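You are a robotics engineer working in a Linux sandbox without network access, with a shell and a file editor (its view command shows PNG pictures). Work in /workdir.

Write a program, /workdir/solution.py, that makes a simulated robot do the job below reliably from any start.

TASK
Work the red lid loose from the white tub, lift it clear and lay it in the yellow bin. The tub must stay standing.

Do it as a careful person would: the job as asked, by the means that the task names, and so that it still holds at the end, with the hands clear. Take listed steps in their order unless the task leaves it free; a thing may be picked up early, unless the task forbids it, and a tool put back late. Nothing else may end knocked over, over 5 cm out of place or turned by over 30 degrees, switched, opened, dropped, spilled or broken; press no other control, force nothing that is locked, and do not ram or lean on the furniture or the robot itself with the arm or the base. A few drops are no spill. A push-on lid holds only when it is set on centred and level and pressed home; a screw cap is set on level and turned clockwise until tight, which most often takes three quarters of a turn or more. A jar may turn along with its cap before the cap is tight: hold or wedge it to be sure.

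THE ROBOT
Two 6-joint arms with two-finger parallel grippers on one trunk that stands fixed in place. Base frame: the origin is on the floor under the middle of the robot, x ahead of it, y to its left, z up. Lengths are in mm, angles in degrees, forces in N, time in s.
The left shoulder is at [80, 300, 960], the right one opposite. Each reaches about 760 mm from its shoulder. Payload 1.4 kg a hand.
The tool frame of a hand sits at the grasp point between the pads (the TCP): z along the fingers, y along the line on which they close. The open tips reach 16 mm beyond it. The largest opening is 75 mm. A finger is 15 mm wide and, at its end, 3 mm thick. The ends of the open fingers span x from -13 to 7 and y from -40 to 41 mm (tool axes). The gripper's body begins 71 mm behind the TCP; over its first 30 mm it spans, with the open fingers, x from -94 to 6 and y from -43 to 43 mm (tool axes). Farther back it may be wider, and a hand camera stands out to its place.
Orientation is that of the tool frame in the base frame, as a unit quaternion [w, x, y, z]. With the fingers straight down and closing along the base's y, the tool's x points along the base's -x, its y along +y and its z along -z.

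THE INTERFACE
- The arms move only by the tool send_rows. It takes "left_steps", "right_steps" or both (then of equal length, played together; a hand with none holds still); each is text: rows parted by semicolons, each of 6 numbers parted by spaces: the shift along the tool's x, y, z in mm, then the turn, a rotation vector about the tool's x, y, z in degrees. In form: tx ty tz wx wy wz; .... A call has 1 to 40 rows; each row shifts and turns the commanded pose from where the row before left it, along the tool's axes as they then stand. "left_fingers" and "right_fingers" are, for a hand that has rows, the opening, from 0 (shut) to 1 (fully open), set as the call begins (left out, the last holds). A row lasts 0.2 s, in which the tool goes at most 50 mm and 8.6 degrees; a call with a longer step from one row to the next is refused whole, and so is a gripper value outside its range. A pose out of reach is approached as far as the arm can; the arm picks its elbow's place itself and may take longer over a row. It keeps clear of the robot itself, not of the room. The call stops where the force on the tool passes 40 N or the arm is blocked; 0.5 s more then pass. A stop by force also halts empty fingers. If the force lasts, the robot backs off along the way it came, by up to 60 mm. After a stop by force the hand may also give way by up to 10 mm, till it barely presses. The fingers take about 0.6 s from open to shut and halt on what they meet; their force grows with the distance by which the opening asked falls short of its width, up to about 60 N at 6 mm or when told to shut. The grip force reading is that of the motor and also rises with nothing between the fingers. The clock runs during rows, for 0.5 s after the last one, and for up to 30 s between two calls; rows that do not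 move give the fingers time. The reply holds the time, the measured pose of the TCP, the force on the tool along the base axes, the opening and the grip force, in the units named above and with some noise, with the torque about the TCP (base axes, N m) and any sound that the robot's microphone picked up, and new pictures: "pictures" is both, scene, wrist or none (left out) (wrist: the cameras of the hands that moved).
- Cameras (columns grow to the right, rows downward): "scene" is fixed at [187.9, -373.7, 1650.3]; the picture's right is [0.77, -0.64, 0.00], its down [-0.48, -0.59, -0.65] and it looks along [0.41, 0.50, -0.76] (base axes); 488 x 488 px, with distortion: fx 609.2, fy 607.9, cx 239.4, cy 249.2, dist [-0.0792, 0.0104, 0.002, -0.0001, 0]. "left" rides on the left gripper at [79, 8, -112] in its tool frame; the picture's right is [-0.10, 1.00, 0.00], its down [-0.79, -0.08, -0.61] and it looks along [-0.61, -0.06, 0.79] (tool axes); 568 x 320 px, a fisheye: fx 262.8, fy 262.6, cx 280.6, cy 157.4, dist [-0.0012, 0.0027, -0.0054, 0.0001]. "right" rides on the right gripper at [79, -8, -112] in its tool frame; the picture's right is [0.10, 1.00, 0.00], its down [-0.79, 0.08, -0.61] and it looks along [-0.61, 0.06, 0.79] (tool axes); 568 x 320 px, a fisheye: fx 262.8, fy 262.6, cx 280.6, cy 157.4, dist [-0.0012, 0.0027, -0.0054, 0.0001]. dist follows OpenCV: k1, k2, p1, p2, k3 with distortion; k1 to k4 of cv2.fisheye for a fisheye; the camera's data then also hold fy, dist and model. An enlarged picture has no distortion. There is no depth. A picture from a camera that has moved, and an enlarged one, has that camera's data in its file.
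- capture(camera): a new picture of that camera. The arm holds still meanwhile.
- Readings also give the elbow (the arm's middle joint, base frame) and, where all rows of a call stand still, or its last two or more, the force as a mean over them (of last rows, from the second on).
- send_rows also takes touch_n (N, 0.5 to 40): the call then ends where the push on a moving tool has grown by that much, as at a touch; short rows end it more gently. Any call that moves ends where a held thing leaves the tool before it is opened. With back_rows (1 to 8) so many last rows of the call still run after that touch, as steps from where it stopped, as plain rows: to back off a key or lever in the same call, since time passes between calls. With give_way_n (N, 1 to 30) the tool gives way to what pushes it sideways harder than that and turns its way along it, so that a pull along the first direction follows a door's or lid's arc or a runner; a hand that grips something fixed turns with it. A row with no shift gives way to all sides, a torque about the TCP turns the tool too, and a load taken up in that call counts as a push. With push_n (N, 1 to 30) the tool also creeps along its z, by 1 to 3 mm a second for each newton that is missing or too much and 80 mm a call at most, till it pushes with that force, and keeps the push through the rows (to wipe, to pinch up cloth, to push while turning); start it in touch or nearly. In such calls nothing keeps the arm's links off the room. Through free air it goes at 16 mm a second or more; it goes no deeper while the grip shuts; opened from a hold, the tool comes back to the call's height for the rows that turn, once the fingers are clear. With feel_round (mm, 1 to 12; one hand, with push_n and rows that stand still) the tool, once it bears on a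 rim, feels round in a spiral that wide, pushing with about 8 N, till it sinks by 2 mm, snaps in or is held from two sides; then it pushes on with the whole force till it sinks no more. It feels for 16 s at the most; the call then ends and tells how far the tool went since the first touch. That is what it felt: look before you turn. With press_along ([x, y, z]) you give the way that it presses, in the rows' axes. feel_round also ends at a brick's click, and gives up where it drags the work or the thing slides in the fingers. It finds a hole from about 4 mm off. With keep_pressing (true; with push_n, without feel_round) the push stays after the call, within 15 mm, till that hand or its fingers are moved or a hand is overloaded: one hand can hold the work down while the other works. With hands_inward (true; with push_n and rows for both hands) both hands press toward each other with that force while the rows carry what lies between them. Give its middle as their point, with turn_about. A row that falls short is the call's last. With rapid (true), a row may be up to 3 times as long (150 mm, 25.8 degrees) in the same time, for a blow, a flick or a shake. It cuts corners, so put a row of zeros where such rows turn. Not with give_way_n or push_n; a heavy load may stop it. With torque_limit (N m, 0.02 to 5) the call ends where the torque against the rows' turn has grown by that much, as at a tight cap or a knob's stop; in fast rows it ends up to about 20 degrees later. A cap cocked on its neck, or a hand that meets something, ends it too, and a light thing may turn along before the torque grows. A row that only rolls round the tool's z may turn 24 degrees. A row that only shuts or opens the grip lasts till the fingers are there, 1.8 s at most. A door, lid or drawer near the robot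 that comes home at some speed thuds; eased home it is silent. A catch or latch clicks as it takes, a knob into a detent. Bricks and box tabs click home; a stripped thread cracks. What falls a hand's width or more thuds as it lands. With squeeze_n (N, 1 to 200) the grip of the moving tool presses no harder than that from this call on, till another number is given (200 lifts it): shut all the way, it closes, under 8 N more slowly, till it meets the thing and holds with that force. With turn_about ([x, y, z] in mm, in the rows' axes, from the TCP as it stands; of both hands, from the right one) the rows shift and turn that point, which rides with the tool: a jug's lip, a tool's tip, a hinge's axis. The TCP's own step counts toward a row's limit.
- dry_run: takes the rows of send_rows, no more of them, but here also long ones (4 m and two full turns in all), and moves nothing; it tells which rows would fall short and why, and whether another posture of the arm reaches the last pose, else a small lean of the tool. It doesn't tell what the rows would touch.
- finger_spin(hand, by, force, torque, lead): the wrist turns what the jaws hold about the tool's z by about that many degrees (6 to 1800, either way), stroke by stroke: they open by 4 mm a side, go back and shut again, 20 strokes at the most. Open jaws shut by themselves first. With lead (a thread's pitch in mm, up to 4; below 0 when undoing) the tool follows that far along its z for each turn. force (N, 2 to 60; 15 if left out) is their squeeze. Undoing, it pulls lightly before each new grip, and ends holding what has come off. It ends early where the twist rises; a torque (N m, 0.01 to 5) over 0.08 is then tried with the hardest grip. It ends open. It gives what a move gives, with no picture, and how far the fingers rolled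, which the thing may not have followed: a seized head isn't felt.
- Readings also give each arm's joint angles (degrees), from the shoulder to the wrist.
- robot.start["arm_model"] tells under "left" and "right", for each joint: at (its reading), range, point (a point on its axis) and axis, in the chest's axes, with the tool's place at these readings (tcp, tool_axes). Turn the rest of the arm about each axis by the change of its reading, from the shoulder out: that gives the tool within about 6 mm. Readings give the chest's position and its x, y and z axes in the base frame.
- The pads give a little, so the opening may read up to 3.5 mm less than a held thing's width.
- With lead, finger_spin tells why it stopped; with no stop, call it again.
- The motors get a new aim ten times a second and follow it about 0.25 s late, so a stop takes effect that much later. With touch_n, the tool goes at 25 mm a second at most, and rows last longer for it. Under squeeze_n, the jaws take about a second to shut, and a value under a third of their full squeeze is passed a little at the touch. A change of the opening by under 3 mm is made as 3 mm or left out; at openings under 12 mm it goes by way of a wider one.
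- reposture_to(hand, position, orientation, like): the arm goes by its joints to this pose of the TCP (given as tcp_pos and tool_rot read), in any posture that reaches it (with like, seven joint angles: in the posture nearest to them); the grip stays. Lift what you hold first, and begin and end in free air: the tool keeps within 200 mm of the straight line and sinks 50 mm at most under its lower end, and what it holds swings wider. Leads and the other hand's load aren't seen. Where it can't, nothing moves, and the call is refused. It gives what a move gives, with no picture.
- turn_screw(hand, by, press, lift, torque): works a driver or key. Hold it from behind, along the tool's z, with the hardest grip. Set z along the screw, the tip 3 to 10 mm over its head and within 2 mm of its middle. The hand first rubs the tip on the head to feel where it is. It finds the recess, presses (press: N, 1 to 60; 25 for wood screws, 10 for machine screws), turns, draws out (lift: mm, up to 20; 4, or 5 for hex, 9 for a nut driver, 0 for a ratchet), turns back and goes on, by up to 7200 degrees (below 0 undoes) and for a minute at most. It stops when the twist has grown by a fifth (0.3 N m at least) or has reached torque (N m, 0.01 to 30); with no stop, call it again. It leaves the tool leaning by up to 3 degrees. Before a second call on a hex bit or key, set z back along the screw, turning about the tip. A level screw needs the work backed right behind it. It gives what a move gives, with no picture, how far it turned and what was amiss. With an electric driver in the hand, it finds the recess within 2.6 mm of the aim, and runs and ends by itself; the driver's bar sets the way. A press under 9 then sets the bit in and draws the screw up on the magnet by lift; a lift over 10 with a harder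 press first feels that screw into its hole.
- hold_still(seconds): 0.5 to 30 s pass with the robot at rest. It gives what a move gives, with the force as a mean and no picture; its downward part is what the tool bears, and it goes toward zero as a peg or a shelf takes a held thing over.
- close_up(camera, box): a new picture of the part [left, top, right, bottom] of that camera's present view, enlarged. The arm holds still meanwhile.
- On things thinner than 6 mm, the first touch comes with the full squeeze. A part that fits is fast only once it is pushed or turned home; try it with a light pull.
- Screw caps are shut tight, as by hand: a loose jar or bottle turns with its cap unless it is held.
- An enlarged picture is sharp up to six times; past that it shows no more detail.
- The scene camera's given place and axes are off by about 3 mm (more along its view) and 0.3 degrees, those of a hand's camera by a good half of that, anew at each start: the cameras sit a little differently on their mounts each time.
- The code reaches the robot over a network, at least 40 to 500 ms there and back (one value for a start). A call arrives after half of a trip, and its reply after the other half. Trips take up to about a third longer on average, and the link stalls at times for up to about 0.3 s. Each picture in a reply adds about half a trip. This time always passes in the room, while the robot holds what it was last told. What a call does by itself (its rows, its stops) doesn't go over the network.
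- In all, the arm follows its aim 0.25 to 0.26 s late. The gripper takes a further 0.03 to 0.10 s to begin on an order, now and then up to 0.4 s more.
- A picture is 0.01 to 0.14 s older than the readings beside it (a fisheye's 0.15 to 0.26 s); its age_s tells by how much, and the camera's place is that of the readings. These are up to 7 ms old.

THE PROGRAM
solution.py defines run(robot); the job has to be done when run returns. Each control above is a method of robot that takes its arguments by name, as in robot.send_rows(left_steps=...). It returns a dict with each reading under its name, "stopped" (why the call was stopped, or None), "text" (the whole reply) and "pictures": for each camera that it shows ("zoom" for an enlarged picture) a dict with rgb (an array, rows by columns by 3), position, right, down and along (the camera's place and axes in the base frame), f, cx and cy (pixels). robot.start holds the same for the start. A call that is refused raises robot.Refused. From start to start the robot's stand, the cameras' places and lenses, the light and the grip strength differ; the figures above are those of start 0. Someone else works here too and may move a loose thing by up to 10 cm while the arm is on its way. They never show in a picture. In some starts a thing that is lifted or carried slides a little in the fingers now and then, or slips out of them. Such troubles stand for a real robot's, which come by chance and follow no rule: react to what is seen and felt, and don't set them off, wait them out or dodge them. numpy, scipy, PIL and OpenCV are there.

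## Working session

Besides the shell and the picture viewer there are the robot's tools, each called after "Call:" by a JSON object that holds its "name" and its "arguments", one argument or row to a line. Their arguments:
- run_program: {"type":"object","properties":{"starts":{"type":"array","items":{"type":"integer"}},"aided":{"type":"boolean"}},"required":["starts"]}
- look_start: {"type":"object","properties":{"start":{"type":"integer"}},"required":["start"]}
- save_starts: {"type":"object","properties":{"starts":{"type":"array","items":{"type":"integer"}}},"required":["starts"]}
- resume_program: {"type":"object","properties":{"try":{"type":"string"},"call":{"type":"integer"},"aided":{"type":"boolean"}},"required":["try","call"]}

Start 0 reads:
t: 0.0
left_tcp_pos: [397.9, 296.4, 885.5]
left_tool_rot: [0.003, 0.005, 1.0, -0.004]
left_force: [-0.9, 0.7, -0.3]
left_wrist_torque: [-0.01, 0.01, -0.01]
left_width: 75.0
left_gripper_force: 0.0
left_joint angles: [0.4, 26.6, 0.0, 93.2, 59.9, 89.6, -0.2]
left_elbow: [197.9, 299.0, 1196.1]
right_tcp_pos: [397.5, -300.2, 884.2]
right_tool_rot: [0.001, -0.004, 1.0, -0.004]
right_force: [-0.7, -0.1, -0.7]
right_wrist_torque: [-0.01, -0.03, 0.02]
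right_width: 75.0
right_gripper_force: 0.0
right_joint angles: [0.2, 26.8, 0.0, 93.3, 59.8, 90.5, -0.3]
right_elbow: [199.0, -299.0, 1196.0]
chest position: [-0.0, -0.0, 960.1]
chest axes: [[1.0, 0.0, 0.0], [0.0, 1.0, 0.0], [0.0, 0.0, 1.0]]
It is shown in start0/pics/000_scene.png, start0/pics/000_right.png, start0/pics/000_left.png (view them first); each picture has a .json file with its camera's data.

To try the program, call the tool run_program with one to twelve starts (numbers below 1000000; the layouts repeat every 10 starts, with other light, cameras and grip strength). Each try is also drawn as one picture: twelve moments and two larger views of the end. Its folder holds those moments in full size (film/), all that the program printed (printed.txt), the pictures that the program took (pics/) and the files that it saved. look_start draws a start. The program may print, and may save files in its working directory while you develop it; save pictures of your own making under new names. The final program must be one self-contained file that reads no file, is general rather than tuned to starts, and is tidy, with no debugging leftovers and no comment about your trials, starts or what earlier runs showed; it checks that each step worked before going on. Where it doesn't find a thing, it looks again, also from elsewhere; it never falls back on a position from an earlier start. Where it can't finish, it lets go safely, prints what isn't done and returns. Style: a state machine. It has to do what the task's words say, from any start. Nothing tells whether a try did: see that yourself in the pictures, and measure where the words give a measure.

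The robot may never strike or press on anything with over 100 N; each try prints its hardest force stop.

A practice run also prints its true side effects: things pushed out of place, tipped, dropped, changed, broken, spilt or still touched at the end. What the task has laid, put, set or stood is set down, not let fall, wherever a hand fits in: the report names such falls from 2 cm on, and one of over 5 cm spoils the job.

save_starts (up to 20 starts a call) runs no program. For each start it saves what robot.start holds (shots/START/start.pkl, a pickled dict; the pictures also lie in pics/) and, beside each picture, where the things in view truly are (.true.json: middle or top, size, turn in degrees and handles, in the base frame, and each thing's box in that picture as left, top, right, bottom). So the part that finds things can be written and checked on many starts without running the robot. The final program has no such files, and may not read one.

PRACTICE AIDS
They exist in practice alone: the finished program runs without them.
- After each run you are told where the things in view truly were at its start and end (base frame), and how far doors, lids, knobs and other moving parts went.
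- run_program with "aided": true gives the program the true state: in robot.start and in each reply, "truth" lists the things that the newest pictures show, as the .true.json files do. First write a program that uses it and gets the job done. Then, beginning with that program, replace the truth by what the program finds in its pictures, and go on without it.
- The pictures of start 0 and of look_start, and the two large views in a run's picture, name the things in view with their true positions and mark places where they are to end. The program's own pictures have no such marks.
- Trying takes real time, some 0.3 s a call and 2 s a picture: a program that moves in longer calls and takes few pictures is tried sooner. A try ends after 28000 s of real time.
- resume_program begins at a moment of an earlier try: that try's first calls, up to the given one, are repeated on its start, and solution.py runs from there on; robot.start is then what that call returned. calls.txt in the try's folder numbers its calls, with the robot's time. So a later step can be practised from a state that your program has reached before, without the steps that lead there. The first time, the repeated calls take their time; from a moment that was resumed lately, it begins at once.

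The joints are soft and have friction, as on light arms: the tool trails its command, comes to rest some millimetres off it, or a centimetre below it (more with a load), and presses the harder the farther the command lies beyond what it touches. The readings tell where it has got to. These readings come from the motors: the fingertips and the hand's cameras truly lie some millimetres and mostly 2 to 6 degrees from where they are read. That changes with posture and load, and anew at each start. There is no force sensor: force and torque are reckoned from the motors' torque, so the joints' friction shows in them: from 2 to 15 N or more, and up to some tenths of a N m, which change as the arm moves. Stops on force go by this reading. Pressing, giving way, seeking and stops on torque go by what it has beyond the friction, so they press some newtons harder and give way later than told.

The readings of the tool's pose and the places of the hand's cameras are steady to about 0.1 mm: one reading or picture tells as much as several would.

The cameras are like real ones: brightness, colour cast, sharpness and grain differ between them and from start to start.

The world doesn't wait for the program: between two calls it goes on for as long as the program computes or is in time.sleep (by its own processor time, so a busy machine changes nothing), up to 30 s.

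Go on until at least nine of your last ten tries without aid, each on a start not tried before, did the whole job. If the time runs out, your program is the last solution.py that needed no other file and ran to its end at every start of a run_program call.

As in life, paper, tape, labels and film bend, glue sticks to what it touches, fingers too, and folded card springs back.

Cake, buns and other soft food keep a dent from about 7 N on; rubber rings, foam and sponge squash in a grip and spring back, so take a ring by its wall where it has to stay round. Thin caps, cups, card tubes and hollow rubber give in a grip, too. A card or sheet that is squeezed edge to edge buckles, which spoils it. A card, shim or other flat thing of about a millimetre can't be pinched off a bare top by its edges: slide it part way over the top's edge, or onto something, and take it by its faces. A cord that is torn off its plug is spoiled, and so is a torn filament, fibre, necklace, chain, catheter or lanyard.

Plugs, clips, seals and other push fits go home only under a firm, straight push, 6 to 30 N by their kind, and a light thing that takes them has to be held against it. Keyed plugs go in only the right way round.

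```bash
cd /workdir; ls -laR . | head -50; cat start0/pics/*.json; nproc; free -g; python3 -c "import cv2, scipy, numpy, sys; print(cv2.__version__, scipy.__version__, numpy.__version__, sys.version)"
```

```text
.:
total 16
drwxr-xr-x  4 agent agent 4096 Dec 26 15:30 .
drwxr-xr-x 22 root  root  4096 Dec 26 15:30 ..
drwxr-xr-x  2 agent agent 4096 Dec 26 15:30 pics
drwxr-xr-x  3 agent agent 4096 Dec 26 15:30 start0

./pics:
total 8
drwxr-xr-x 2 agent agent 4096 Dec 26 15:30 .
drwxr-xr-x 4 agent agent 4096 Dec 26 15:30 ..

./start0:
total 12
drwxr-xr-x 3 agent agent 4096 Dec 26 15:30 .
drwxr-xr-x 4 agent agent 4096 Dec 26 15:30 ..
drwxr-xr-x 2 agent agent 4096 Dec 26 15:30 pics

./start0/pics:
total 876
drwxr-xr-x 2 agent agent   4096 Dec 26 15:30 .
drwxr-xr-x 3 agent agent   4096 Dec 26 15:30 ..
-rw-r--r-- 1 agent agent    274 Jan  1  1970 000_left.json
-rw-r--r-- 1 agent agent 269394 Jan  1  1970 000_left.png
-rw-r--r-- 1 agent agent    273 Jan  1  1970 000_right.json
-rw-r--r-- 1 agent agent 238095 Jan  1  1970 000_right.png
-rw-r--r-- 1 agent agent    275 Jan  1  1970 000_scene.json
-rw-r--r-- 1 agent agent 362229 Jan  1  1970 000_scene.png
{"position": [318.3, 306.4, 997.0], "right": [0.1082, 0.9941, -0.0065], "down": [0.7833, -0.0812, 0.6163], "along": [0.6122, -0.0718, -0.7875], "f": 262.8, "cx": 280.6, "cy": 157.4, "fy": 262.6, "dist": [-0.0012, 0.0027, -0.0054, 0.0001], "model": "fisheye", "age_s": 0.195}{"position": [318.2, -307.8, 995.6], "right": [-0.1071, 0.9942, -0.008], "down": [0.7854, 0.0895, 0.6125], "along": [0.6097, 0.0594, -0.7904], "f": 262.8, "cx": 280.6, "cy": 157.4, "fy": 262.6, "dist": [-0.0012, 0.0027, -0.0054, 0.0001], "model": "fisheye", "age_s": 0.215}{"position": [187.9, -373.7, 1650.3], "right": [0.7721, -0.6355, 0.0], "down": [-0.4823, -0.5859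, -0.6513], "along": [0.4139, 0.5028, -0.7588], "f": 609.2, "cx": 239.4, "cy": 249.2, "fy": 607.9, "dist": [-0.0792, 0.0104, 0.002, -0.0001, 0], "model": "radial", "age_s": 0.087}2
               total        used        free      shared  buff/cache   available
Mem:               3           0           3           0           0           3
Swap:              0           0           0
4.12.0 1.16.1 2.3.5 3.13.15 (main, Aug  5 2026, 12:25:43) [GCC 15.3.0]
```

View /workdir/start0/pics/000_scene.png

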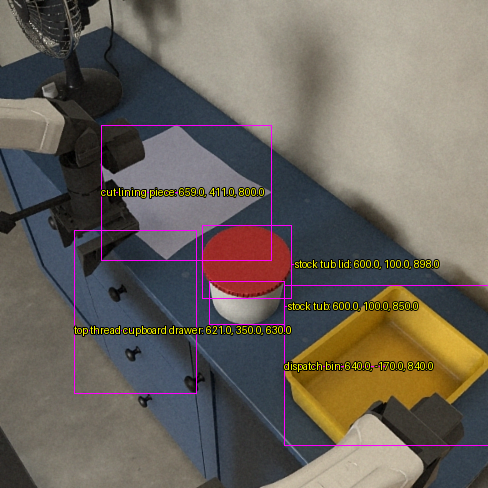

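View /workdir/start0/pics/000_right.png

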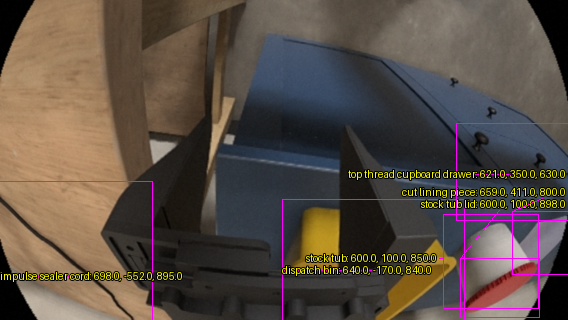

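View /workdir/start0/pics/000_left.png

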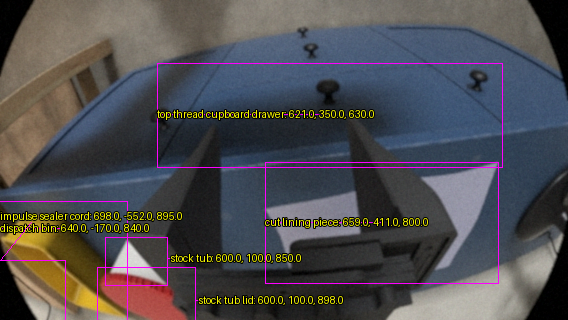

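Call:
{"name": "save_starts", "arguments": {
  "starts": [0,1,2,3,4,5,6,7,8,9,10,11,12,13,14,15,16,17,18,19]
}}

```text
shots/0: start.pkl, pics/000_scene.true.json, pics/000_right.true.json, pics/000_left.true.json
shots/1: start.pkl, pics/000_scene.true.json, pics/000_right.true.json, pics/000_left.true.json
shots/2: start.pkl, pics/000_scene.true.json, pics/000_right.true.json, pics/000_left.true.json
shots/3: start.pkl, pics/000_scene.true.json, pics/000_right.true.json, pics/000_left.true.json
shots/4: start.pkl, pics/000_scene.true.json, pics/000_right.true.json, pics/000_left.true.json
shots/5: start.pkl, pics/000_scene.true.json, pics/000_right.true.json, pics/000_left.true.json
shots/6: start.pkl, pics/000_scene.true.json, pics/000_right.true.json, pics/000_left.true.json
shots/7: start.pkl, pics/000_scene.true.json, pics/000_right.true.json, pics/000_left.true.json
shots/8: start.pkl, pics/000_scene.true.json, pics/000_right.true.json, pics/000_left.true.json
shots/9: start.pkl, pics/000_scene.true.json, pics/000_right.true.json, pics/000_left.true.json
shots/10: start.pkl, pics/000_scene.true.json, pics/000_right.true.json, pics/000_left.true.json
shots/11: start.pkl, pics/000_scene.true.json, pics/000_right.true.json, pics/000_left.true.json
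shots/12: start.pkl, pics/000_scene.true.json, pics/000_right.true.json, pics/000_left.true.json
shots/13: start.pkl, pics/000_scene.true.json, pics/000_right.true.json, pics/000_left.true.json
shots/14: start.pkl, pics/000_scene.true.json, pics/000_right.true.json, pics/000_left.true.json
shots/15: start.pkl, pics/000_scene.true.json, pics/000_right.true.json, pics/000_left.true.json
shots/16: start.pkl, pics/000_scene.true.json, pics/000_right.true.json, pics/000_left.true.json
shots/17: start.pkl, pics/000_scene.true.json, pics/000_right.true.json, pics/000_left.true.json
shots/18: start.pkl, pics/000_scene.true.json, pics/000_right.true.json, pics/000_left.true.json
shots/19: start.pkl, pics/000_scene.true.json, pics/000_right.true.json, pics/000_left.true.json
```

```bash
cd /workdir; ls shots/0 shots/0/pics; cat shots/0/pics/000_scene.true.json; echo; python3 -c "
import pickle
d=pickle.load(open('shots/0/start.pkl','rb'))
for k,v in d.items():
    if k=='pictures':
        for c,p in v.items(): print(c,{a:(b if a!='rgb' else b.shape) for a,b in p.items()})
    else: print(k,':',v)
"
python3 -c "
import json
for s in range(20):
    d=json.load(open(f'shots/{s}/pics/000_scene.true.json'))
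    print(s)
    for t in d if isinstance(d,list) else d.values():
        print('   ',t)
"
```

```text
shots/0:
pics
start.pkl

shots/0/pics:
000_left.json
000_left.png
000_left.true.json
000_right.json
000_right.png
000_right.true.json
000_scene.json
000_scene.png
000_scene.true.json
{"time_s": 0.0, "things": [{"name": "stock tub", "centre": [600.0, 100.0, 850.0], "size": [132.0, 129.0, 100.0], "yaw": 90.0, "tilt": 0, "foot_top_z": [800.0, 900.0], "box": [209, 281, 284, 324]}, {"name": "dispatch bin", "centre": [640.0, -170.0, 840.0], "size": [180.0, 240.0, 80.0], "yaw": 90.0, "tilt": 0, "foot_top_z": [800.0, 880.0], "box": [284, 285, 490, 445]}, {"name": "stock tub lid", "centre": [600.0, 100.0, 898.0], "size": [143.0, 141.0, 11.0], "yaw": 90.0, "tilt": 0, "foot_top_z": [892.0, 903.0], "box": [202, 225, 291, 298]}, {"name": "cut lining piece", "centre": [659.0, 411.0, 800.0], "corners": [[523.0, 554.0, 800.0], [541.0, 254.0, 800.0], [805.0, 264.0, 800.0], [786.0, 564.0, 800.0]], "top_z": 800.0, "own_corners": [[805.0, 264.0, 800.0], [786.0, 564.0, 800.0], [523.0, 554.0, 800.0], [541.0, 254.0, 800.0]], "lies_open": 1.0, "box": [101, 125, 271, 260]}, {"name": "top thread cupboard drawer", "centre": [621.0, 350.0, 630.0], "handles": [[465.0, 350.0, 660.0]], "moves": "slides", "axis": [-1.0, 0.0, 0.0], "now": 0.0, "shut_open": [0.0, 308.0], "box": [74, 230, 196, 393]}, {"name": "impulse sealer cord", "centre": [698.0, -552.0, 895.0], "corners": [[467.0, -650.0, 895.0], [467.0, -650.0, 895.0], [880.0, -521.0, 926.0], [879.0, -521.0, 940.0]], "top_z": 990.0}]}
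stopped : None
text : t: 0.0
left_tcp_pos: [397.9, 296.4, 885.5]
left_tool_rot: [0.003, 0.005, 1.0, -0.004]
left_force: [-0.9, 0.7, -0.3]
left_wrist_torque: [-0.01, 0.01, -0.01]
left_width: 75.0
left_gripper_force: 0.0
left_joint angles: [0.4, 26.6, 0.0, 93.2, 59.9, 89.6, -0.2]
left_elbow: [197.9, 299.0, 1196.1]
right_tcp_pos: [397.5, -300.2, 884.2]
right_tool_rot: [0.001, -0.004, 1.0, -0.004]
right_force: [-0.7, -0.1, -0.7]
right_wrist_torque: [-0.01, -0.03, 0.02]
right_width: 75.0
right_gripper_force: 0.0
right_joint angles: [0.2, 26.8, 0.0, 93.3, 59.8, 90.5, -0.3]
right_elbow: [199.0, -299.0, 1196.0]
chest position: [-0.0, -0.0, 960.1]
chest axes: [[1.0, 0.0, 0.0], [0.0, 1.0, 0.0], [0.0, 0.0, 1.0]]
t : 0.0
left_tcp_pos : [397.9, 296.4, 885.5]
left_tool_rot : [0.003, 0.005, 1.0, -0.004]
left_force : [-0.9, 0.7, -0.3]
left_wrist_torque : [-0.01, 0.01, -0.01]
left_width : 75.0
left_gripper_force : 0.0
left_joint angles : [0.4, 26.6, 0.0, 93.2, 59.9, 89.6, -0.2]
left_elbow : [197.9, 299.0, 1196.1]
right_tcp_pos : [397.5, -300.2, 884.2]
right_tool_rot : [0.001, -0.004, 1.0, -0.004]
right_force : [-0.7, -0.1, -0.7]
right_wrist_torque : [-0.01, -0.03, 0.02]
right_width : 75.0
right_gripper_force : 0.0
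right_joint angles : [0.2, 26.8, 0.0, 93.3, 59.8, 90.5, -0.3]
right_elbow : [199.0, -299.0, 1196.0]
chest position : [-0.0, -0.0, 960.1]
chest axes : [[1.0, 0.0, 0.0], [0.0, 1.0, 0.0], [0.0, 0.0, 1.0]]
scene {'position': array([ 187.9, -373.7, 1650.3]), 'right': array([ 0.7721, -0.6355,  0.    ]), 'down': array([-0.4823, -0.5859, -0.6513]), 'along': array([ 0.4139,  0.5028, -0.7588]), 'f': 609.2, 'cx': 239.4, 'cy': 249.2, 'fy': 607.9, 'dist': array([-0.0792,  0.0104,  0.002 , -0.0001,  0.    ]), 'model': 'radial', 'age_s': 0.087, 'rgb': (488, 488, 3)}
right {'position': array([ 318.2, -307.8,  995.6]), 'right': array([-0.1071,  0.9942, -0.008 ]), 'down': array([0.7854, 0.0895, 0.6125]), 'along': array([ 0.6097,  0.0594, -0.7904]), 'f': 262.8, 'cx': 280.6, 'cy': 157.4, 'fy': 262.6, 'dist': array([-0.0012,  0.0027, -0.0054,  0.0001]), 'model': 'fisheye', 'age_s': 0.215, 'rgb': (320, 568, 3)}
left {'position': array([318.3, 306.4, 997. ]), 'right': array([ 0.1082,  0.9941, -0.0065]), 'down': array([ 0.7833, -0.0812,  0.6163]), 'along': array([ 0.6122, -0.0718, -0.7875]), 'f': 262.8, 'cx': 280.6, 'cy': 157.4, 'fy': 262.6, 'dist': array([-0.0012,  0.0027, -0.0054,  0.0001]), 'model': 'fisheye', 'age_s': 0.195, 'rgb': (320, 568, 3)}
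arm_model : {'left': {'at': [0.43, 26.62, 0.0, 93.24, 59.85, 89.59, -0.21], 'range': [[-148.0, 173.0], [-88.0, 118.0], [0.0, 0.0], [2.0, 175.0], [-88.0, 88.0], [2.0, 178.0], [-118.0, 118.0]], 'point': [[60.0, 300.0, -40.9], [80.0, 299.8, 0.0], [80.0, 299.8, 0.0], [198.3, 298.9, 236.0], [440.6, 297.1, 166.1], [480.5, 296.9, 92.3], [441.2, 296.9, 56.8]], 'axis': [[0.0, 0.0, -1.0], [0.0074, 1.0, 0.0], [0.0, 0.0, 0.0], [0.0074, 1.0, 0.0], [0.0074, 1.0, 0.0], [1.0, -0.0074, 0.005], [-0.0049, 0.0072, 1.0]], 'slides': [False, False, False, False, False, False, False], 'tcp': [397.8, 296.5, -74.5], 'tool_axes': [[-0.9999, 0.0111, -0.005], [0.0112, 0.9999, -0.0071], [0.0049, -0.0072, -1.0]]}, 'right': {'at': [0.23, 26.82, 0.0, 93.28, 59.79, 90.47, -0.29], 'range': [[-148.0, 173.0], [-88.0, 118.0], [0.0, 0.0], [2.0, 175.0], [-88.0, 88.0], [2.0, 178.0], [-118.0, 118.0]], 'point': [[60.0, -300.0, -40.9], [80.0, -299.9, 0.0], [80.0, -299.9, 0.0], [199.1, -299.4, 235.6], [441.2, -298.5, 164.6], [480.8, -298.3, 90.7], [441.4, -298.8, 55.3]], 'axis': [[0.0, 0.0, 1.0], [-0.0039, 1.0, 0.0], [0.0, 0.0, 0.0], [-0.0039, 1.0, 0.0], [-0.0039, 1.0, 0.0], [-1.0, -0.0039, -0.0018], [0.0018, -0.0081, -1.0]], 'slides': [False, False, False, False, False, False, False], 'tcp': [397.6, -300.2, -75.8], 'tool_axes': [[-1.0, -0.0091, -0.0017], [-0.0091, 0.9999, -0.0081], [0.0018, -0.0081, -1.0]]}}
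0
    0.0
    [{'name': 'stock tub', 'centre': [600.0, 100.0, 850.0], 'size': [132.0, 129.0, 100.0], 'yaw': 90.0, 'tilt': 0, 'foot_top_z': [800.0, 900.0], 'box': [209, 281, 284, 324]}, {'name': 'dispatch bin', 'centre': [640.0, -170.0, 840.0], 'size': [180.0, 240.0, 80.0], 'yaw': 90.0, 'tilt': 0, 'foot_top_z': [800.0, 880.0], 'box': [284, 285, 490, 445]}, {'name': 'stock tub lid', 'centre': [600.0, 100.0, 898.0], 'size': [143.0, 141.0, 11.0], 'yaw': 90.0, 'tilt': 0, 'foot_top_z': [892.0, 903.0], 'box': [202, 225, 291, 298]}, {'name': 'cut lining piece', 'centre': [659.0, 411.0, 800.0], 'corners': [[523.0, 554.0, 800.0], [541.0, 254.0, 800.0], [805.0, 264.0, 800.0], [786.0, 564.0, 800.0]], 'top_z': 800.0, 'own_corners': [[805.0, 264.0, 800.0], [786.0, 564.0, 800.0], [523.0, 554.0, 800.0], [541.0, 254.0, 800.0]], 'lies_open': 1.0, 'box': [101, 125, 271, 260]}, {'name': 'top thread cupboard drawer', 'centre': [621.0, 350.0, 630.0], 'handles': [[465.0, 350.0, 660.0]], 'moves': 'slides', 'axis': [-1.0, 0.0, 0.0], 'now': 0.0, 'shut_open': [0.0, 308.0], 'box': [74, 230, 196, 393]}, {'name': 'impulse sealer cord', 'centre': [698.0, -552.0, 895.0], 'corners': [[467.0, -650.0, 895.0], [467.0, -650.0, 895.0], [880.0, -521.0, 926.0], [879.0, -521.0, 940.0]], 'top_z': 990.0}]
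1
    0.0
    [{'name': 'stock tub', 'centre': [650.0, 150.0, 850.0], 'size': [132.0, 129.0, 100.0], 'yaw': 90.0, 'tilt': 0, 'foot_top_z': [800.0, 900.0], 'box': [237, 219, 294, 258]}, {'name': 'stock tub lid', 'centre': [650.0, 150.0, 898.0], 'size': [143.0, 141.0, 11.0], 'yaw': 90.0, 'tilt': 0, 'foot_top_z': [892.0, 903.0], 'box': [232, 189, 299, 229]}, {'name': 'dispatch bin', 'centre': [690.0, -120.0, 840.0], 'size': [180.0, 240.0, 80.0], 'yaw': 90.0, 'tilt': 0, 'foot_top_z': [800.0, 880.0], 'box': [281, 246, 430, 367]}, {'name': 'cut lining piece', 'centre': [709.0, 461.0, 800.0], 'corners': [[573.0, 604.0, 800.0], [591.0, 304.0, 800.0], [855.0, 314.0, 800.0], [836.0, 614.0, 800.0]], 'top_z': 800.0, 'own_corners': [[855.0, 314.0, 800.0], [836.0, 614.0, 800.0], [573.0, 604.0, 800.0], [591.0, 304.0, 800.0]], 'lies_open': 1.0, 'box': [179, 144, 310, 212]}, {'name': 'top thread cupboard drawer', 'centre': [671.0, 400.0, 630.0], 'handles': [[515.0, 400.0, 660.0]], 'moves': 'slides', 'axis': [-1.0, 0.0, 0.0], 'now': 0.0, 'shut_open': [0.0, 308.0], 'box': [170, 189, 219, 324]}, {'name': 'impulse sealer cord', 'centre': [748.0, -502.0, 895.0], 'corners': [[517.0, -600.0, 895.0], [517.0, -600.0, 895.0], [930.0, -471.0, 926.0], [929.0, -471.0, 940.0]], 'top_z': 990.0, 'box': [472, 456, 494, 503]}, {'name': 'impulse sealer', 'centre': [480.0, -730.0, 925.0], 'size': [320.0, 72.0, 90.0], 'yaw': 90.0, 'tilt': 0, 'foot_top_z': [880.0, 970.0]}]
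2
    0.0
    [{'name': 'stock tub', 'centre': [650.0, 50.0, 850.0], 'size': [132.0, 129.0, 100.0], 'yaw': 90.0, 'tilt': 0, 'foot_top_z': [800.0, 900.0], 'box': [227, 222, 289, 261]}, {'name': 'dispatch bin', 'centre': [690.0, -220.0, 840.0], 'size': [180.0, 240.0, 80.0], 'yaw': 90.0, 'tilt': 0, 'foot_top_z': [800.0, 880.0], 'box': [295, 231, 455, 378]}, {'name': 'cut lining piece', 'centre': [709.0, 361.0, 800.0], 'corners': [[573.0, 504.0, 800.0], [591.0, 204.0, 800.0], [855.0, 214.0, 800.0], [836.0, 514.0, 800.0]], 'top_z': 800.0, 'own_corners': [[855.0, 214.0, 800.0], [836.0, 514.0, 800.0], [573.0, 504.0, 800.0], [591.0, 204.0, 800.0]], 'lies_open': 1.0, 'box': [124, 113, 281, 212]}, {'name': 'stock tub lid', 'centre': [650.0, 50.0, 898.0], 'size': [143.0, 141.0, 11.0], 'yaw': 90.0, 'tilt': 0, 'foot_top_z': [892.0, 903.0], 'box': [223, 182, 295, 235]}, {'name': 'top thread cupboard drawer', 'centre': [671.0, 300.0, 630.0], 'handles': [[515.0, 300.0, 660.0]], 'moves': 'slides', 'axis': [-1.0, 0.0, 0.0], 'now': 0.0, 'shut_open': [0.0, 308.0], 'box': [118, 181, 214, 311]}]
3
    0.0
    [{'name': 'stock tub', 'centre': [650.0, 100.0, 850.0], 'size': [132.0, 129.0, 100.0], 'yaw': 90.0, 'tilt': 0, 'foot_top_z': [800.0, 900.0], 'box': [259, 319, 339, 377]}, {'name': 'stock tub lid', 'centre': [650.0, 100.0, 898.0], 'size': [143.0, 141.0, 11.0], 'yaw': 90.0, 'tilt': 0, 'foot_top_z': [892.0, 903.0], 'box': [254, 281, 345, 334]}, {'name': 'dispatch bin', 'centre': [690.0, -170.0, 840.0], 'size': [180.0, 240.0, 80.0], 'yaw': 90.0, 'tilt': 0, 'foot_top_z': [800.0, 880.0], 'box': [271, 377, 494, 505]}, {'name': 'cut lining piece', 'centre': [709.0, 411.0, 800.0], 'corners': [[573.0, 554.0, 800.0], [591.0, 254.0, 800.0], [855.0, 264.0, 800.0], [836.0, 564.0, 800.0]], 'top_z': 800.0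, 'own_corners': [[855.0, 264.0, 800.0], [836.0, 564.0, 800.0], [573.0, 554.0, 800.0], [591.0, 254.0, 800.0]], 'lies_open': 1.0, 'box': [225, 231, 384, 308]}, {'name': 'top thread cupboard drawer', 'centre': [671.0, 350.0, 630.0], 'handles': [[515.0, 350.0, 660.0]], 'moves': 'slides', 'axis': [-1.0, 0.0, 0.0], 'now': 0.0, 'shut_open': [0.0, 308.0], 'box': [203, 285, 229, 461]}, {'name': 'impulse sealer cord', 'centre': [748.0, -552.0, 895.0], 'corners': [[517.0, -650.0, 895.0], [517.0, -650.0, 895.0], [930.0, -521.0, 926.0], [929.0, -521.0, 940.0]], 'top_z': 990.0}]
4
    0.0
    [{'name': 'stock tub', 'centre': [600.0, 100.0, 850.0], 'size': [132.0, 129.0, 100.0], 'yaw': 90.0, 'tilt': 0, 'foot_top_z': [800.0, 900.0], 'box': [89, 354, 170, 409]}, {'name': 'dispatch bin', 'centre': [640.0, -170.0, 840.0], 'size': [180.0, 240.0, 80.0], 'yaw': 90.0, 'tilt': 0, 'foot_top_z': [800.0, 880.0], 'box': [130, 178, 305, 316]}, {'name': 'stock tub lid', 'centre': [600.0, 100.0, 898.0], 'size': [143.0, 141.0, 11.0], 'yaw': 90.0, 'tilt': 0, 'foot_top_z': [892.0, 903.0], 'box': [72, 298, 174, 384]}, {'name': 'cut lining piece', 'centre': [659.0, 411.0, 800.0], 'corners': [[523.0, 554.0, 800.0], [541.0, 254.0, 800.0], [805.0, 264.0, 800.0], [786.0, 564.0, 800.0]], 'top_z': 800.0, 'own_corners': [[805.0, 264.0, 800.0], [786.0, 564.0, 800.0], [523.0, 554.0, 800.0], [541.0, 254.0, 800.0]], 'lies_open': 1.0, 'box': [-15, 399, 51, 503]}, {'name': 'top thread cupboard drawer', 'centre': [621.0, 350.0, 630.0], 'handles': [[465.0, 350.0, 660.0]], 'moves': 'slides', 'axis': [-1.0, 0.0, 0.0], 'now': 0.0, 'shut_open': [0.0, 308.0]}, {'name': 'sealer timer', 'centre': [385.0, -685.0, 901.0], 'moves': 'turns', 'axis': [1.0, 0.0, 0.0], 'pivot': [390.0, -685.0, 901.0], 'now': 0.0, 'shut_open': [0.0, 180.0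], 'box': [465, 126, 479, 141]}, {'name': 'impulse sealer cord', 'centre': [698.0, -552.0, 895.0], 'corners': [[467.0, -650.0, 895.0], [467.0, -650.0, 895.0], [880.0, -521.0, 926.0], [879.0, -521.0, 940.0]], 'top_z': 990.0, 'box': [227, 56, 425, 131]}]
5
    0.0
    [{'name': 'stock tub', 'centre': [650.0, 150.0, 850.0], 'size': [132.0, 129.0, 100.0], 'yaw': 90.0, 'tilt': 0, 'foot_top_z': [800.0, 900.0], 'box': [241, 218, 299, 259]}, {'name': 'stock tub lid', 'centre': [650.0, 150.0, 898.0], 'size': [143.0, 141.0, 11.0], 'yaw': 90.0, 'tilt': 0, 'foot_top_z': [892.0, 903.0], 'box': [238, 187, 304, 230]}, {'name': 'dispatch bin', 'centre': [690.0, -120.0, 840.0], 'size': [180.0, 240.0, 80.0], 'yaw': 90.0, 'tilt': 0, 'foot_top_z': [800.0, 880.0], 'box': [260, 252, 425, 372]}, {'name': 'cut lining piece', 'centre': [709.0, 461.0, 800.0], 'corners': [[573.0, 604.0, 800.0], [591.0, 304.0, 800.0], [855.0, 314.0, 800.0], [836.0, 614.0, 800.0]], 'top_z': 800.0, 'own_corners': [[855.0, 314.0, 800.0], [836.0, 614.0, 800.0], [573.0, 604.0, 800.0], [591.0, 304.0, 800.0]], 'lies_open': 1.0, 'box': [193, 135, 321, 207]}, {'name': 'top thread cupboard drawer', 'centre': [671.0, 400.0, 630.0], 'handles': [[515.0, 400.0, 660.0]], 'moves': 'slides', 'axis': [-1.0, 0.0, 0.0], 'now': 0.0, 'shut_open': [0.0, 308.0], 'box': [185, 183, 221, 271]}, {'name': 'impulse sealer cord', 'centre': [748.0, -502.0, 895.0], 'corners': [[517.0, -600.0, 895.0], [517.0, -600.0, 895.0], [930.0, -471.0, 926.0], [929.0, -471.0, 940.0]], 'top_z': 990.0, 'box': [450, 458, 494, 504]}, {'name': 'impulse sealer', 'centre': [480.0, -730.0, 925.0], 'size': [320.0, 72.0, 90.0], 'yaw': 90.0, 'tilt': 0, 'foot_top_z': [880.0, 970.0]}]
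6
    0.0
    [{'name': 'stock tub', 'centre': [650.0, 50.0, 850.0], 'size': [132.0, 129.0, 100.0], 'yaw': 90.0, 'tilt': 0, 'foot_top_z': [800.0, 900.0], 'box': [125, 260, 186, 303]}, {'name': 'dispatch bin', 'centre': [690.0, -220.0, 840.0], 'size': [180.0, 240.0, 80.0], 'yaw': 90.0, 'tilt': 0, 'foot_top_z': [800.0, 880.0], 'box': [158, 143, 286, 241]}, {'name': 'cut lining piece', 'centre': [709.0, 361.0, 800.0], 'corners': [[573.0, 504.0, 800.0], [591.0, 204.0, 800.0], [855.0, 214.0, 800.0], [836.0, 514.0, 800.0]], 'top_z': 800.0, 'own_corners': [[855.0, 214.0, 800.0], [836.0, 514.0, 800.0], [573.0, 504.0, 800.0], [591.0, 204.0, 800.0]], 'lies_open': 1.0, 'box': [-19, 283, 91, 484]}, {'name': 'stock tub lid', 'centre': [650.0, 50.0, 898.0], 'size': [143.0, 141.0, 11.0], 'yaw': 90.0, 'tilt': 0, 'foot_top_z': [892.0, 903.0], 'box': [115, 223, 188, 281]}, {'name': 'top thread cupboard drawer', 'centre': [671.0, 300.0, 630.0], 'handles': [[515.0, 300.0, 660.0]], 'moves': 'slides', 'axis': [-1.0, 0.0, 0.0], 'now': 0.0, 'shut_open': [0.0, 308.0], 'box': [17, 325, 196, 507]}, {'name': 'sealer timer', 'centre': [435.0, -735.0, 901.0], 'moves': 'turns', 'axis': [1.0, 0.0, 0.0], 'pivot': [440.0, -735.0, 901.0], 'now': 0.0, 'shut_open': [0.0, 180.0], 'box': [408, 113, 418, 119]}]
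7
    0.0
    [{'name': 'stock tub', 'centre': [650.0, 100.0, 850.0], 'size': [132.0, 129.0, 100.0], 'yaw': 90.0, 'tilt': 0, 'foot_top_z': [800.0, 900.0], 'box': [244, 227, 287, 255]}, {'name': 'stock tub lid', 'centre': [650.0, 100.0, 898.0], 'size': [143.0, 141.0, 11.0], 'yaw': 90.0, 'tilt': 0, 'foot_top_z': [892.0, 903.0], 'box': [241, 199, 291, 237]}, {'name': 'dispatch bin', 'centre': [690.0, -170.0, 840.0], 'size': [180.0, 240.0, 80.0], 'yaw': 90.0, 'tilt': 0, 'foot_top_z': [800.0, 880.0], 'box': [276, 241, 389, 333]}, {'name': 'cut lining piece', 'centre': [709.0, 411.0, 800.0], 'corners': [[573.0, 554.0, 800.0], [591.0, 254.0, 800.0], [855.0, 264.0, 800.0], [836.0, 564.0, 800.0]], 'top_z': 800.0, 'own_corners': [[855.0, 264.0, 800.0], [836.0, 564.0, 800.0], [573.0, 554.0, 800.0], [591.0, 254.0, 800.0]], 'lies_open': 1.0, 'box': [174, 137, 291, 216]}, {'name': 'top thread cupboard drawer', 'centre': [671.0, 350.0, 630.0], 'handles': [[515.0, 350.0, 660.0]], 'moves': 'slides', 'axis': [-1.0, 0.0, 0.0], 'now': 0.0, 'shut_open': [0.0, 308.0], 'box': [166, 191, 230, 281]}, {'name': 'sealer timer', 'centre': [435.0, -685.0, 901.0], 'moves': 'turns', 'axis': [1.0, 0.0, 0.0], 'pivot': [440.0, -685.0, 901.0], 'now': 0.0, 'shut_open': [0.0, 180.0], 'box': [374, 483, 389, 499]}, {'name': 'impulse sealer cord', 'centre': [748.0, -552.0, 895.0], 'corners': [[517.0, -650.0, 895.0], [517.0, -650.0, 895.0], [930.0, -521.0, 926.0], [929.0, -521.0, 940.0]], 'top_z': 990.0, 'box': [407, 328, 495, 458]}]
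< truncated lines 83-88 >
...hread cupboard drawer', 'centre': [671.0, 400.0, 630.0], 'handles': [[515.0, 400.0, 660.0]], 'moves': 'slides', 'axis': [-1.0, 0.0, 0.0], 'now': 0.0, 'shut_open': [0.0, 308.0], 'box': [151, 437, 175, 472]}, {'name': 'impulse sealer cord', 'centre': [748.0, -502.0, 895.0], 'corners': [[517.0, -600.0, 895.0], [517.0, -600.0, 895.0], [930.0, -471.0, 926.0], [929.0, -471.0, 940.0]], 'top_z': 990.0, 'box': [242, 36, 404, 125]}, {'name': 'impulse sealer', 'centre': [480.0, -730.0, 925.0], 'size': [320.0, 72.0, 90.0], 'yaw': 90.0, 'tilt': 0, 'foot_top_z': [880.0, 970.0], 'box': [457, 90, 494, 152]}]
10
    0.0
    [{'name': 'stock tub', 'centre': [600.0, 100.0, 850.0], 'size': [132.0, 129.0, 100.0], 'yaw': 90.0, 'tilt': 0, 'foot_top_z': [800.0, 900.0], 'box': [266, 311, 347, 370]}, {'name': 'dispatch bin', 'centre': [640.0, -170.0, 840.0], 'size': [180.0, 240.0, 80.0], 'yaw': 90.0, 'tilt': 0, 'foot_top_z': [800.0, 880.0], 'box': [261, 378, 494, 505]}, {'name': 'stock tub lid', 'centre': [600.0, 100.0, 898.0], 'size': [143.0, 141.0, 11.0], 'yaw': 90.0, 'tilt': 0, 'foot_top_z': [892.0, 903.0], 'box': [261, 271, 353, 327]}, {'name': 'cut lining piece', 'centre': [659.0, 411.0, 800.0], 'corners': [[523.0, 554.0, 800.0], [541.0, 254.0, 800.0], [805.0, 264.0, 800.0], [786.0, 564.0, 800.0]], 'top_z': 800.0, 'own_corners': [[805.0, 264.0, 800.0], [786.0, 564.0, 800.0], [523.0, 554.0, 800.0], [541.0, 254.0, 800.0]], 'lies_open': 1.0, 'box': [246, 219, 401, 292]}, {'name': 'top thread cupboard drawer', 'centre': [621.0, 350.0, 630.0], 'handles': [[465.0, 350.0, 660.0]], 'moves': 'slides', 'axis': [-1.0, 0.0, 0.0], 'now': 0.0, 'shut_open': [0.0, 308.0], 'box': [224, 320, 228, 332]}, {'name': 'impulse sealer cord', 'centre': [698.0, -552.0, 895.0], 'corners': [[467.0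, -650.0, 895.0], [467.0, -650.0, 895.0], [880.0, -521.0, 926.0], [879.0, -521.0, 940.0]], 'top_z': 990.0}]
11
    0.0
    [{'name': 'stock tub', 'centre': [650.0, 150.0, 850.0], 'size': [132.0, 129.0, 100.0], 'yaw': 90.0, 'tilt': 0, 'foot_top_z': [800.0, 900.0], 'box': [235, 203, 289, 237]}, {'name': 'stock tub lid', 'centre': [650.0, 150.0, 898.0], 'size': [143.0, 141.0, 11.0], 'yaw': 90.0, 'tilt': 0, 'foot_top_z': [892.0, 903.0], 'box': [232, 167, 295, 215]}, {'name': 'dispatch bin', 'centre': [690.0, -120.0, 840.0], 'size': [180.0, 240.0, 80.0], 'yaw': 90.0, 'tilt': 0, 'foot_top_z': [800.0, 880.0], 'box': [271, 225, 421, 338]}, {'name': 'cut lining piece', 'centre': [709.0, 461.0, 800.0], 'corners': [[573.0, 604.0, 800.0], [591.0, 304.0, 800.0], [855.0, 314.0, 800.0], [836.0, 614.0, 800.0]], 'top_z': 800.0, 'own_corners': [[855.0, 314.0, 800.0], [836.0, 614.0, 800.0], [573.0, 604.0, 800.0], [591.0, 304.0, 800.0]], 'lies_open': 1.0, 'box': [170, 96, 298, 185]}, {'name': 'top thread cupboard drawer', 'centre': [671.0, 400.0, 630.0], 'handles': [[515.0, 400.0, 660.0]], 'moves': 'slides', 'axis': [-1.0, 0.0, 0.0], 'now': 0.0, 'shut_open': [0.0, 308.0], 'box': [163, 176, 220, 284]}, {'name': 'impulse sealer cord', 'centre': [748.0, -502.0, 895.0], 'corners': [[517.0, -600.0, 895.0], [517.0, -600.0, 895.0], [930.0, -471.0, 926.0], [929.0, -471.0, 940.0]], 'top_z': 990.0, 'box': [460, 409, 495, 503]}, {'name': 'impulse sealer', 'centre': [480.0, -730.0, 925.0], 'size': [320.0, 72.0, 90.0], 'yaw': 90.0, 'tilt': 0, 'foot_top_z': [880.0, 970.0]}]
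12
    0.0
    [{'name': 'stock tub', 'centre': [650.0, 50.0, 850.0], 'size': [132.0, 129.0, 100.0], 'yaw': 90.0, 'tilt': 0, 'foot_top_z': [800.0, 900.0], 'box': [126, 262, 186, 305]}, {'name': 'dispatch bin', 'centre': [690.0, -220.0, 840.0], 'size': [180.0, 240.0, 80.0], 'yaw': 90.0, 'tilt': 0, 'foot_top_z': [800.0, 880.0], 'box': [158, 147, 285, 243]}, {'name': 'cut lining piece', 'centre': [709.0, 361.0, 800.0], 'corners': [[573.0, 504.0, 800.0], [591.0, 204.0, 800.0], [855.0, 214.0, 800.0], [836.0, 514.0, 800.0]], 'top_z': 800.0, 'own_corners': [[855.0, 214.0, 800.0], [836.0, 514.0, 800.0], [573.0, 504.0, 800.0], [591.0, 204.0, 800.0]], 'lies_open': 1.0, 'box': [-19, 286, 102, 487]}, {'name': 'stock tub lid', 'centre': [650.0, 50.0, 898.0], 'size': [143.0, 141.0, 11.0], 'yaw': 90.0, 'tilt': 0, 'foot_top_z': [892.0, 903.0], 'box': [116, 225, 190, 280]}, {'name': 'top thread cupboard drawer', 'centre': [671.0, 300.0, 630.0], 'handles': [[515.0, 300.0, 660.0]], 'moves': 'slides', 'axis': [-1.0, 0.0, 0.0], 'now': 0.0, 'shut_open': [0.0, 308.0], 'box': [23, 398, 176, 507]}, {'name': 'sealer timer', 'centre': [435.0, -735.0, 901.0], 'moves': 'turns', 'axis': [1.0, 0.0, 0.0], 'pivot': [440.0, -735.0, 901.0], 'now': 0.0, 'shut_open': [0.0, 180.0], 'box': [403, 113, 413, 124]}]
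13
    0.0
    [{'name': 'stock tub', 'centre': [650.0, 100.0, 850.0], 'size': [132.0, 129.0, 100.0], 'yaw': 90.0, 'tilt': 0, 'foot_top_z': [800.0, 900.0], 'box': [230, 218, 289, 257]}, {'name': 'stock tub lid', 'centre': [650.0, 100.0, 898.0], 'size': [143.0, 141.0, 11.0], 'yaw': 90.0, 'tilt': 0, 'foot_top_z': [892.0, 903.0], 'box': [225, 182, 294, 230]}, {'name': 'dispatch bin', 'centre': [690.0, -170.0, 840.0], 'size': [180.0, 240.0, 80.0], 'yaw': 90.0, 'tilt': 0, 'foot_top_z': [800.0, 880.0], 'box': [291, 224, 448, 313]}, {'name': 'cut lining piece', 'centre': [709.0, 411.0, 800.0], 'corners': [[573.0, 554.0, 800.0], [591.0, 254.0, 800.0], [855.0, 264.0, 800.0], [836.0, 564.0, 800.0]], 'top_z': 800.0, 'own_corners': [[855.0, 264.0, 800.0], [836.0, 564.0, 800.0], [573.0, 554.0, 800.0], [591.0, 254.0, 800.0]], 'lies_open': 1.0, 'box': [137, 123, 277, 214]}, {'name': 'top thread cupboard drawer', 'centre': [671.0, 350.0, 630.0], 'handles': [[515.0, 350.0, 660.0]], 'moves': 'slides', 'axis': [-1.0, 0.0, 0.0], 'now': 0.0, 'shut_open': [0.0, 308.0], 'box': [118, 184, 217, 296]}, {'name': 'impulse sealer cord', 'centre': [748.0, -552.0, 895.0], 'corners': [[517.0, -650.0, 895.0], [517.0, -650.0, 895.0], [930.0, -521.0, 926.0], [929.0, -521.0, 940.0]], 'top_z': 990.0}]
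14
    0.0
    [{'name': 'stock tub', 'centre': [600.0, 100.0, 850.0], 'size': [132.0, 129.0, 100.0], 'yaw': 90.0, 'tilt': 0, 'foot_top_z': [800.0, 900.0], 'box': [223, 220, 282, 256]}, {'name': 'dispatch bin', 'centre': [640.0, -170.0, 840.0], 'size': [180.0, 240.0, 80.0], 'yaw': 90.0, 'tilt': 0, 'foot_top_z': [800.0, 880.0], 'box': [275, 231, 440, 324]}, {'name': 'stock tub lid', 'centre': [600.0, 100.0, 898.0], 'size': [143.0, 141.0, 11.0], 'yaw': 90.0, 'tilt': 0, 'foot_top_z': [892.0, 903.0], 'box': [217, 179, 288, 232]}, {'name': 'cut lining piece', 'centre': [659.0, 411.0, 800.0], 'corners': [[523.0, 554.0, 800.0], [541.0, 254.0, 800.0], [805.0, 264.0, 800.0], [786.0, 564.0, 800.0]], 'top_z': 800.0, 'own_corners': [[805.0, 264.0, 800.0], [786.0, 564.0, 800.0], [523.0, 554.0, 800.0], [541.0, 254.0, 800.0]], 'lies_open': 1.0, 'box': [145, 106, 280, 205]}, {'name': 'top thread cupboard drawer', 'centre': [621.0, 350.0, 630.0], 'handles': [[465.0, 350.0, 660.0]], 'moves': 'slides', 'axis': [-1.0, 0.0, 0.0], 'now': 0.0, 'shut_open': [0.0, 308.0], 'box': [121, 171, 210, 315]}, {'name': 'impulse sealer cord', 'centre': [698.0, -552.0, 895.0], 'corners': [[467.0, -650.0, 895.0], [467.0, -650.0, 895.0], [880.0, -521.0, 926.0], [879.0, -521.0, 940.0]], 'top_z': 990.0}]
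15
    0.0
    [{'name': 'stock tub', 'centre': [650.0, 150.0, 850.0], 'size': [132.0, 129.0, 100.0], 'yaw': 90.0, 'tilt': 0, 'foot_top_z': [800.0, 900.0], 'box': [268, 308, 344, 363]}, {'name': 'stock tub lid', 'centre': [650.0, 150.0, 898.0], 'size': [143.0, 141.0, 11.0], 'yaw': 90.0, 'tilt': 0, 'foot_top_z': [892.0, 903.0], 'box': [263, 270, 351, 323]}, {'name': 'dispatch bin', 'centre': [690.0, -120.0, 840.0], 'size': [180.0, 240.0, 80.0], 'yaw': 90.0, 'tilt': 0, 'foot_top_z': [800.0, 880.0], 'box': [259, 372, 475, 505]}, {'name': 'cut lining piece', 'centre': [709.0, 461.0, 800.0], 'corners': [[573.0, 604.0, 800.0], [591.0, 304.0, 800.0], [855.0, 314.0, 800.0], [836.0, 614.0, 800.0]], 'top_z': 800.0, 'own_corners': [[855.0, 314.0, 800.0], [836.0, 614.0, 800.0], [573.0, 604.0, 800.0], [591.0, 304.0, 800.0]], 'lies_open': 1.0, 'box': [253, 219, 399, 289]}, {'name': 'top thread cupboard drawer', 'centre': [671.0, 400.0, 630.0], 'handles': [[515.0, 400.0, 660.0]], 'moves': 'slides', 'axis': [-1.0, 0.0, 0.0], 'now': 0.0, 'shut_open': [0.0, 308.0], 'box': [224, 313, 233, 328]}, {'name': 'impulse sealer cord', 'centre': [748.0, -502.0, 895.0], 'corners': [[517.0, -600.0, 895.0], [517.0, -600.0, 895.0], [930.0, -471.0, 926.0], [929.0, -471.0, 940.0]], 'top_z': 990.0}, {'name': 'impulse sealer', 'centre': [480.0, -730.0, 925.0], 'size': [320.0, 72.0, 90.0], 'yaw': 90.0, 'tilt': 0, 'foot_top_z': [880.0, 970.0]}]
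16
    0.0
    [{'name': 'stock tub', 'centre': [650.0, 50.0, 850.0], 'size': [132.0, 129.0, 100.0], 'yaw': 90.0, 'tilt': 0, 'foot_top_z': [800.0, 900.0], 'box': [229, 235, 292, 274]}, {'name': 'dispatch bin', 'centre': [690.0, -220.0, 840.0], 'size': [180.0, 240.0, 80.0], 'yaw': 90.0, 'tilt': 0, 'foot_top_z': [800.0, 880.0], 'box': [280, 260, 452, 404]}, {'name': 'cut lining piece', 'centre': [709.0, 361.0, 800.0], 'corners': [[573.0, 504.0, 800.0], [591.0, 204.0, 800.0], [855.0, 214.0, 800.0], [836.0, 514.0, 800.0]], 'top_z': 800.0, 'own_corners': [[855.0, 214.0, 800.0], [836.0, 514.0, 800.0], [573.0, 504.0, 800.0], [591.0, 204.0, 800.0]], 'lies_open': 1.0, 'box': [155, 142, 302, 225]}, {'name': 'stock tub lid', 'centre': [650.0, 50.0, 898.0], 'size': [143.0, 141.0, 11.0], 'yaw': 90.0, 'tilt': 0, 'foot_top_z': [892.0, 903.0], 'box': [225, 199, 298, 247]}, {'name': 'top thread cupboard drawer', 'centre': [671.0, 300.0, 630.0], 'handles': [[515.0, 300.0, 660.0]], 'moves': 'slides', 'axis': [-1.0, 0.0, 0.0], 'now': 0.0, 'shut_open': [0.0, 308.0], 'box': [143, 181, 212, 345]}]
17
    0.0
    [{'name': 'stock tub', 'centre': [650.0, 100.0, 850.0], 'size': [132.0, 129.0, 100.0], 'yaw': 90.0, 'tilt': 0, 'foot_top_z': [800.0, 900.0], 'box': [244, 225, 300, 263]}, {'name': 'stock tub lid', 'centre': [650.0, 100.0, 898.0], 'size': [143.0, 141.0, 11.0], 'yaw': 90.0, 'tilt': 0, 'foot_top_z': [892.0, 903.0], 'box': [240, 191, 305, 238]}, {'name': 'dispatch bin', 'centre': [690.0, -170.0, 840.0], 'size': [180.0, 240.0, 80.0], 'yaw': 90.0, 'tilt': 0, 'foot_top_z': [800.0, 880.0], 'box': [264, 260, 415, 376]}, {'name': 'cut lining piece', 'centre': [709.0, 411.0, 800.0], 'corners': [[573.0, 554.0, 800.0], [591.0, 254.0, 800.0], [855.0, 264.0, 800.0], [836.0, 564.0, 800.0]], 'top_z': 800.0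, 'own_corners': [[855.0, 264.0, 800.0], [836.0, 564.0, 800.0], [573.0, 554.0, 800.0], [591.0, 254.0, 800.0]], 'lies_open': 1.0, 'box': [190, 119, 324, 206]}, {'name': 'top thread cupboard drawer', 'centre': [671.0, 350.0, 630.0], 'handles': [[515.0, 350.0, 660.0]], 'moves': 'slides', 'axis': [-1.0, 0.0, 0.0], 'now': 0.0, 'shut_open': [0.0, 308.0], 'box': [180, 171, 224, 288]}, {'name': 'impulse sealer cord', 'centre': [748.0, -552.0, 895.0], 'corners': [[517.0, -650.0, 895.0], [517.0, -650.0, 895.0], [930.0, -521.0, 926.0], [929.0, -521.0, 940.0]], 'top_z': 990.0, 'box': [410, 444, 493, 504]}]
18
    0.0
    [{'name': 'stock tub', 'centre': [600.0, 100.0, 850.0], 'size': [132.0, 129.0, 100.0], 'yaw': 90.0, 'tilt': 0, 'foot_top_z': [800.0, 900.0], 'box': [223, 212, 282, 246]}, {'name': 'dispatch bin', 'centre': [640.0, -170.0, 840.0], 'size': [180.0, 240.0, 80.0], 'yaw': 90.0, 'tilt': 0, 'foot_top_z': [800.0, 880.0], 'box': [276, 222, 439, 334]}, {'name': 'stock tub lid', 'centre': [600.0, 100.0, 898.0], 'size': [143.0, 141.0, 11.0], 'yaw': 90.0, 'tilt': 0, 'foot_top_z': [892.0, 903.0], 'box': [217, 168, 289, 225]}, {'name': 'cut lining piece', 'centre': [659.0, 411.0, 800.0], 'corners': [[523.0, 554.0, 800.0], [541.0, 254.0, 800.0], [805.0, 264.0, 800.0], [786.0, 564.0, 800.0]], 'top_z': 800.0, 'own_corners': [[805.0, 264.0, 800.0], [786.0, 564.0, 800.0], [523.0, 554.0, 800.0], [541.0, 254.0, 800.0]], 'lies_open': 1.0, 'box': [139, 81, 280, 192]}, {'name': 'top thread cupboard drawer', 'centre': [621.0, 350.0, 630.0], 'handles': [[465.0, 350.0, 660.0]], 'moves': 'slides', 'axis': [-1.0, 0.0, 0.0], 'now': 0.0, 'shut_open': [0.0, 308.0], 'box': [122, 164, 211, 296]}, {'name': 'impulse sealer cord', 'centre': [698.0, -552.0, 895.0], 'corners': [[467.0, -650.0, 895.0], [467.0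, -650.0, 895.0], [880.0, -521.0, 926.0], [879.0, -521.0, 940.0]], 'top_z': 990.0}]
19
    0.0
    [{'name': 'stock tub', 'centre': [650.0, 150.0, 850.0], 'size': [132.0, 129.0, 100.0], 'yaw': 90.0, 'tilt': 0, 'foot_top_z': [800.0, 900.0], 'box': [239, 200, 293, 231]}, {'name': 'stock tub lid', 'centre': [650.0, 150.0, 898.0], 'size': [143.0, 141.0, 11.0], 'yaw': 90.0, 'tilt': 0, 'foot_top_z': [892.0, 903.0], 'box': [235, 160, 299, 213]}, {'name': 'dispatch bin', 'centre': [690.0, -120.0, 840.0], 'size': [180.0, 240.0, 80.0], 'yaw': 90.0, 'tilt': 0, 'foot_top_z': [800.0, 880.0], 'box': [273, 222, 418, 339]}, {'name': 'cut lining piece', 'centre': [709.0, 461.0, 800.0], 'corners': [[573.0, 604.0, 800.0], [591.0, 304.0, 800.0], [855.0, 314.0, 800.0], [836.0, 614.0, 800.0]], 'top_z': 800.0, 'own_corners': [[855.0, 314.0, 800.0], [836.0, 614.0, 800.0], [573.0, 604.0, 800.0], [591.0, 304.0, 800.0]], 'lies_open': 1.0, 'box': [180, 70, 305, 174]}, {'name': 'top thread cupboard drawer', 'centre': [671.0, 400.0, 630.0], 'handles': [[515.0, 400.0, 660.0]], 'moves': 'slides', 'axis': [-1.0, 0.0, 0.0], 'now': 0.0, 'shut_open': [0.0, 308.0], 'box': [169, 174, 223, 276]}, {'name': 'impulse sealer cord', 'centre': [748.0, -502.0, 895.0], 'corners': [[517.0, -600.0, 895.0], [517.0, -600.0, 895.0], [930.0, -471.0, 926.0], [929.0, -471.0, 940.0]], 'top_z': 990.0, 'box': [437, 392, 494, 503]}, {'name': 'impulse sealer', 'centre': [480.0, -730.0, 925.0], 'size': [320.0, 72.0, 90.0], 'yaw': 90.0, 'tilt': 0, 'foot_top_z': [880.0, 970.0]}]
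```

```bash
cd /workdir; mkdir -p view; python3 -c "
import cv2, numpy as np
for k in range(2):
    ims=[cv2.imread(f'shots/{s}/pics/000_scene.png') for s in range(10*k,10*k+10)]
    ims+= [np.zeros_like(ims[0])]*2
    cv2.imwrite(f'view/m{k}.png', np.vstack([np.hstack(ims[i*4:i*4+4]) for i in range(3)]))
"
```

```text
(no output)
```

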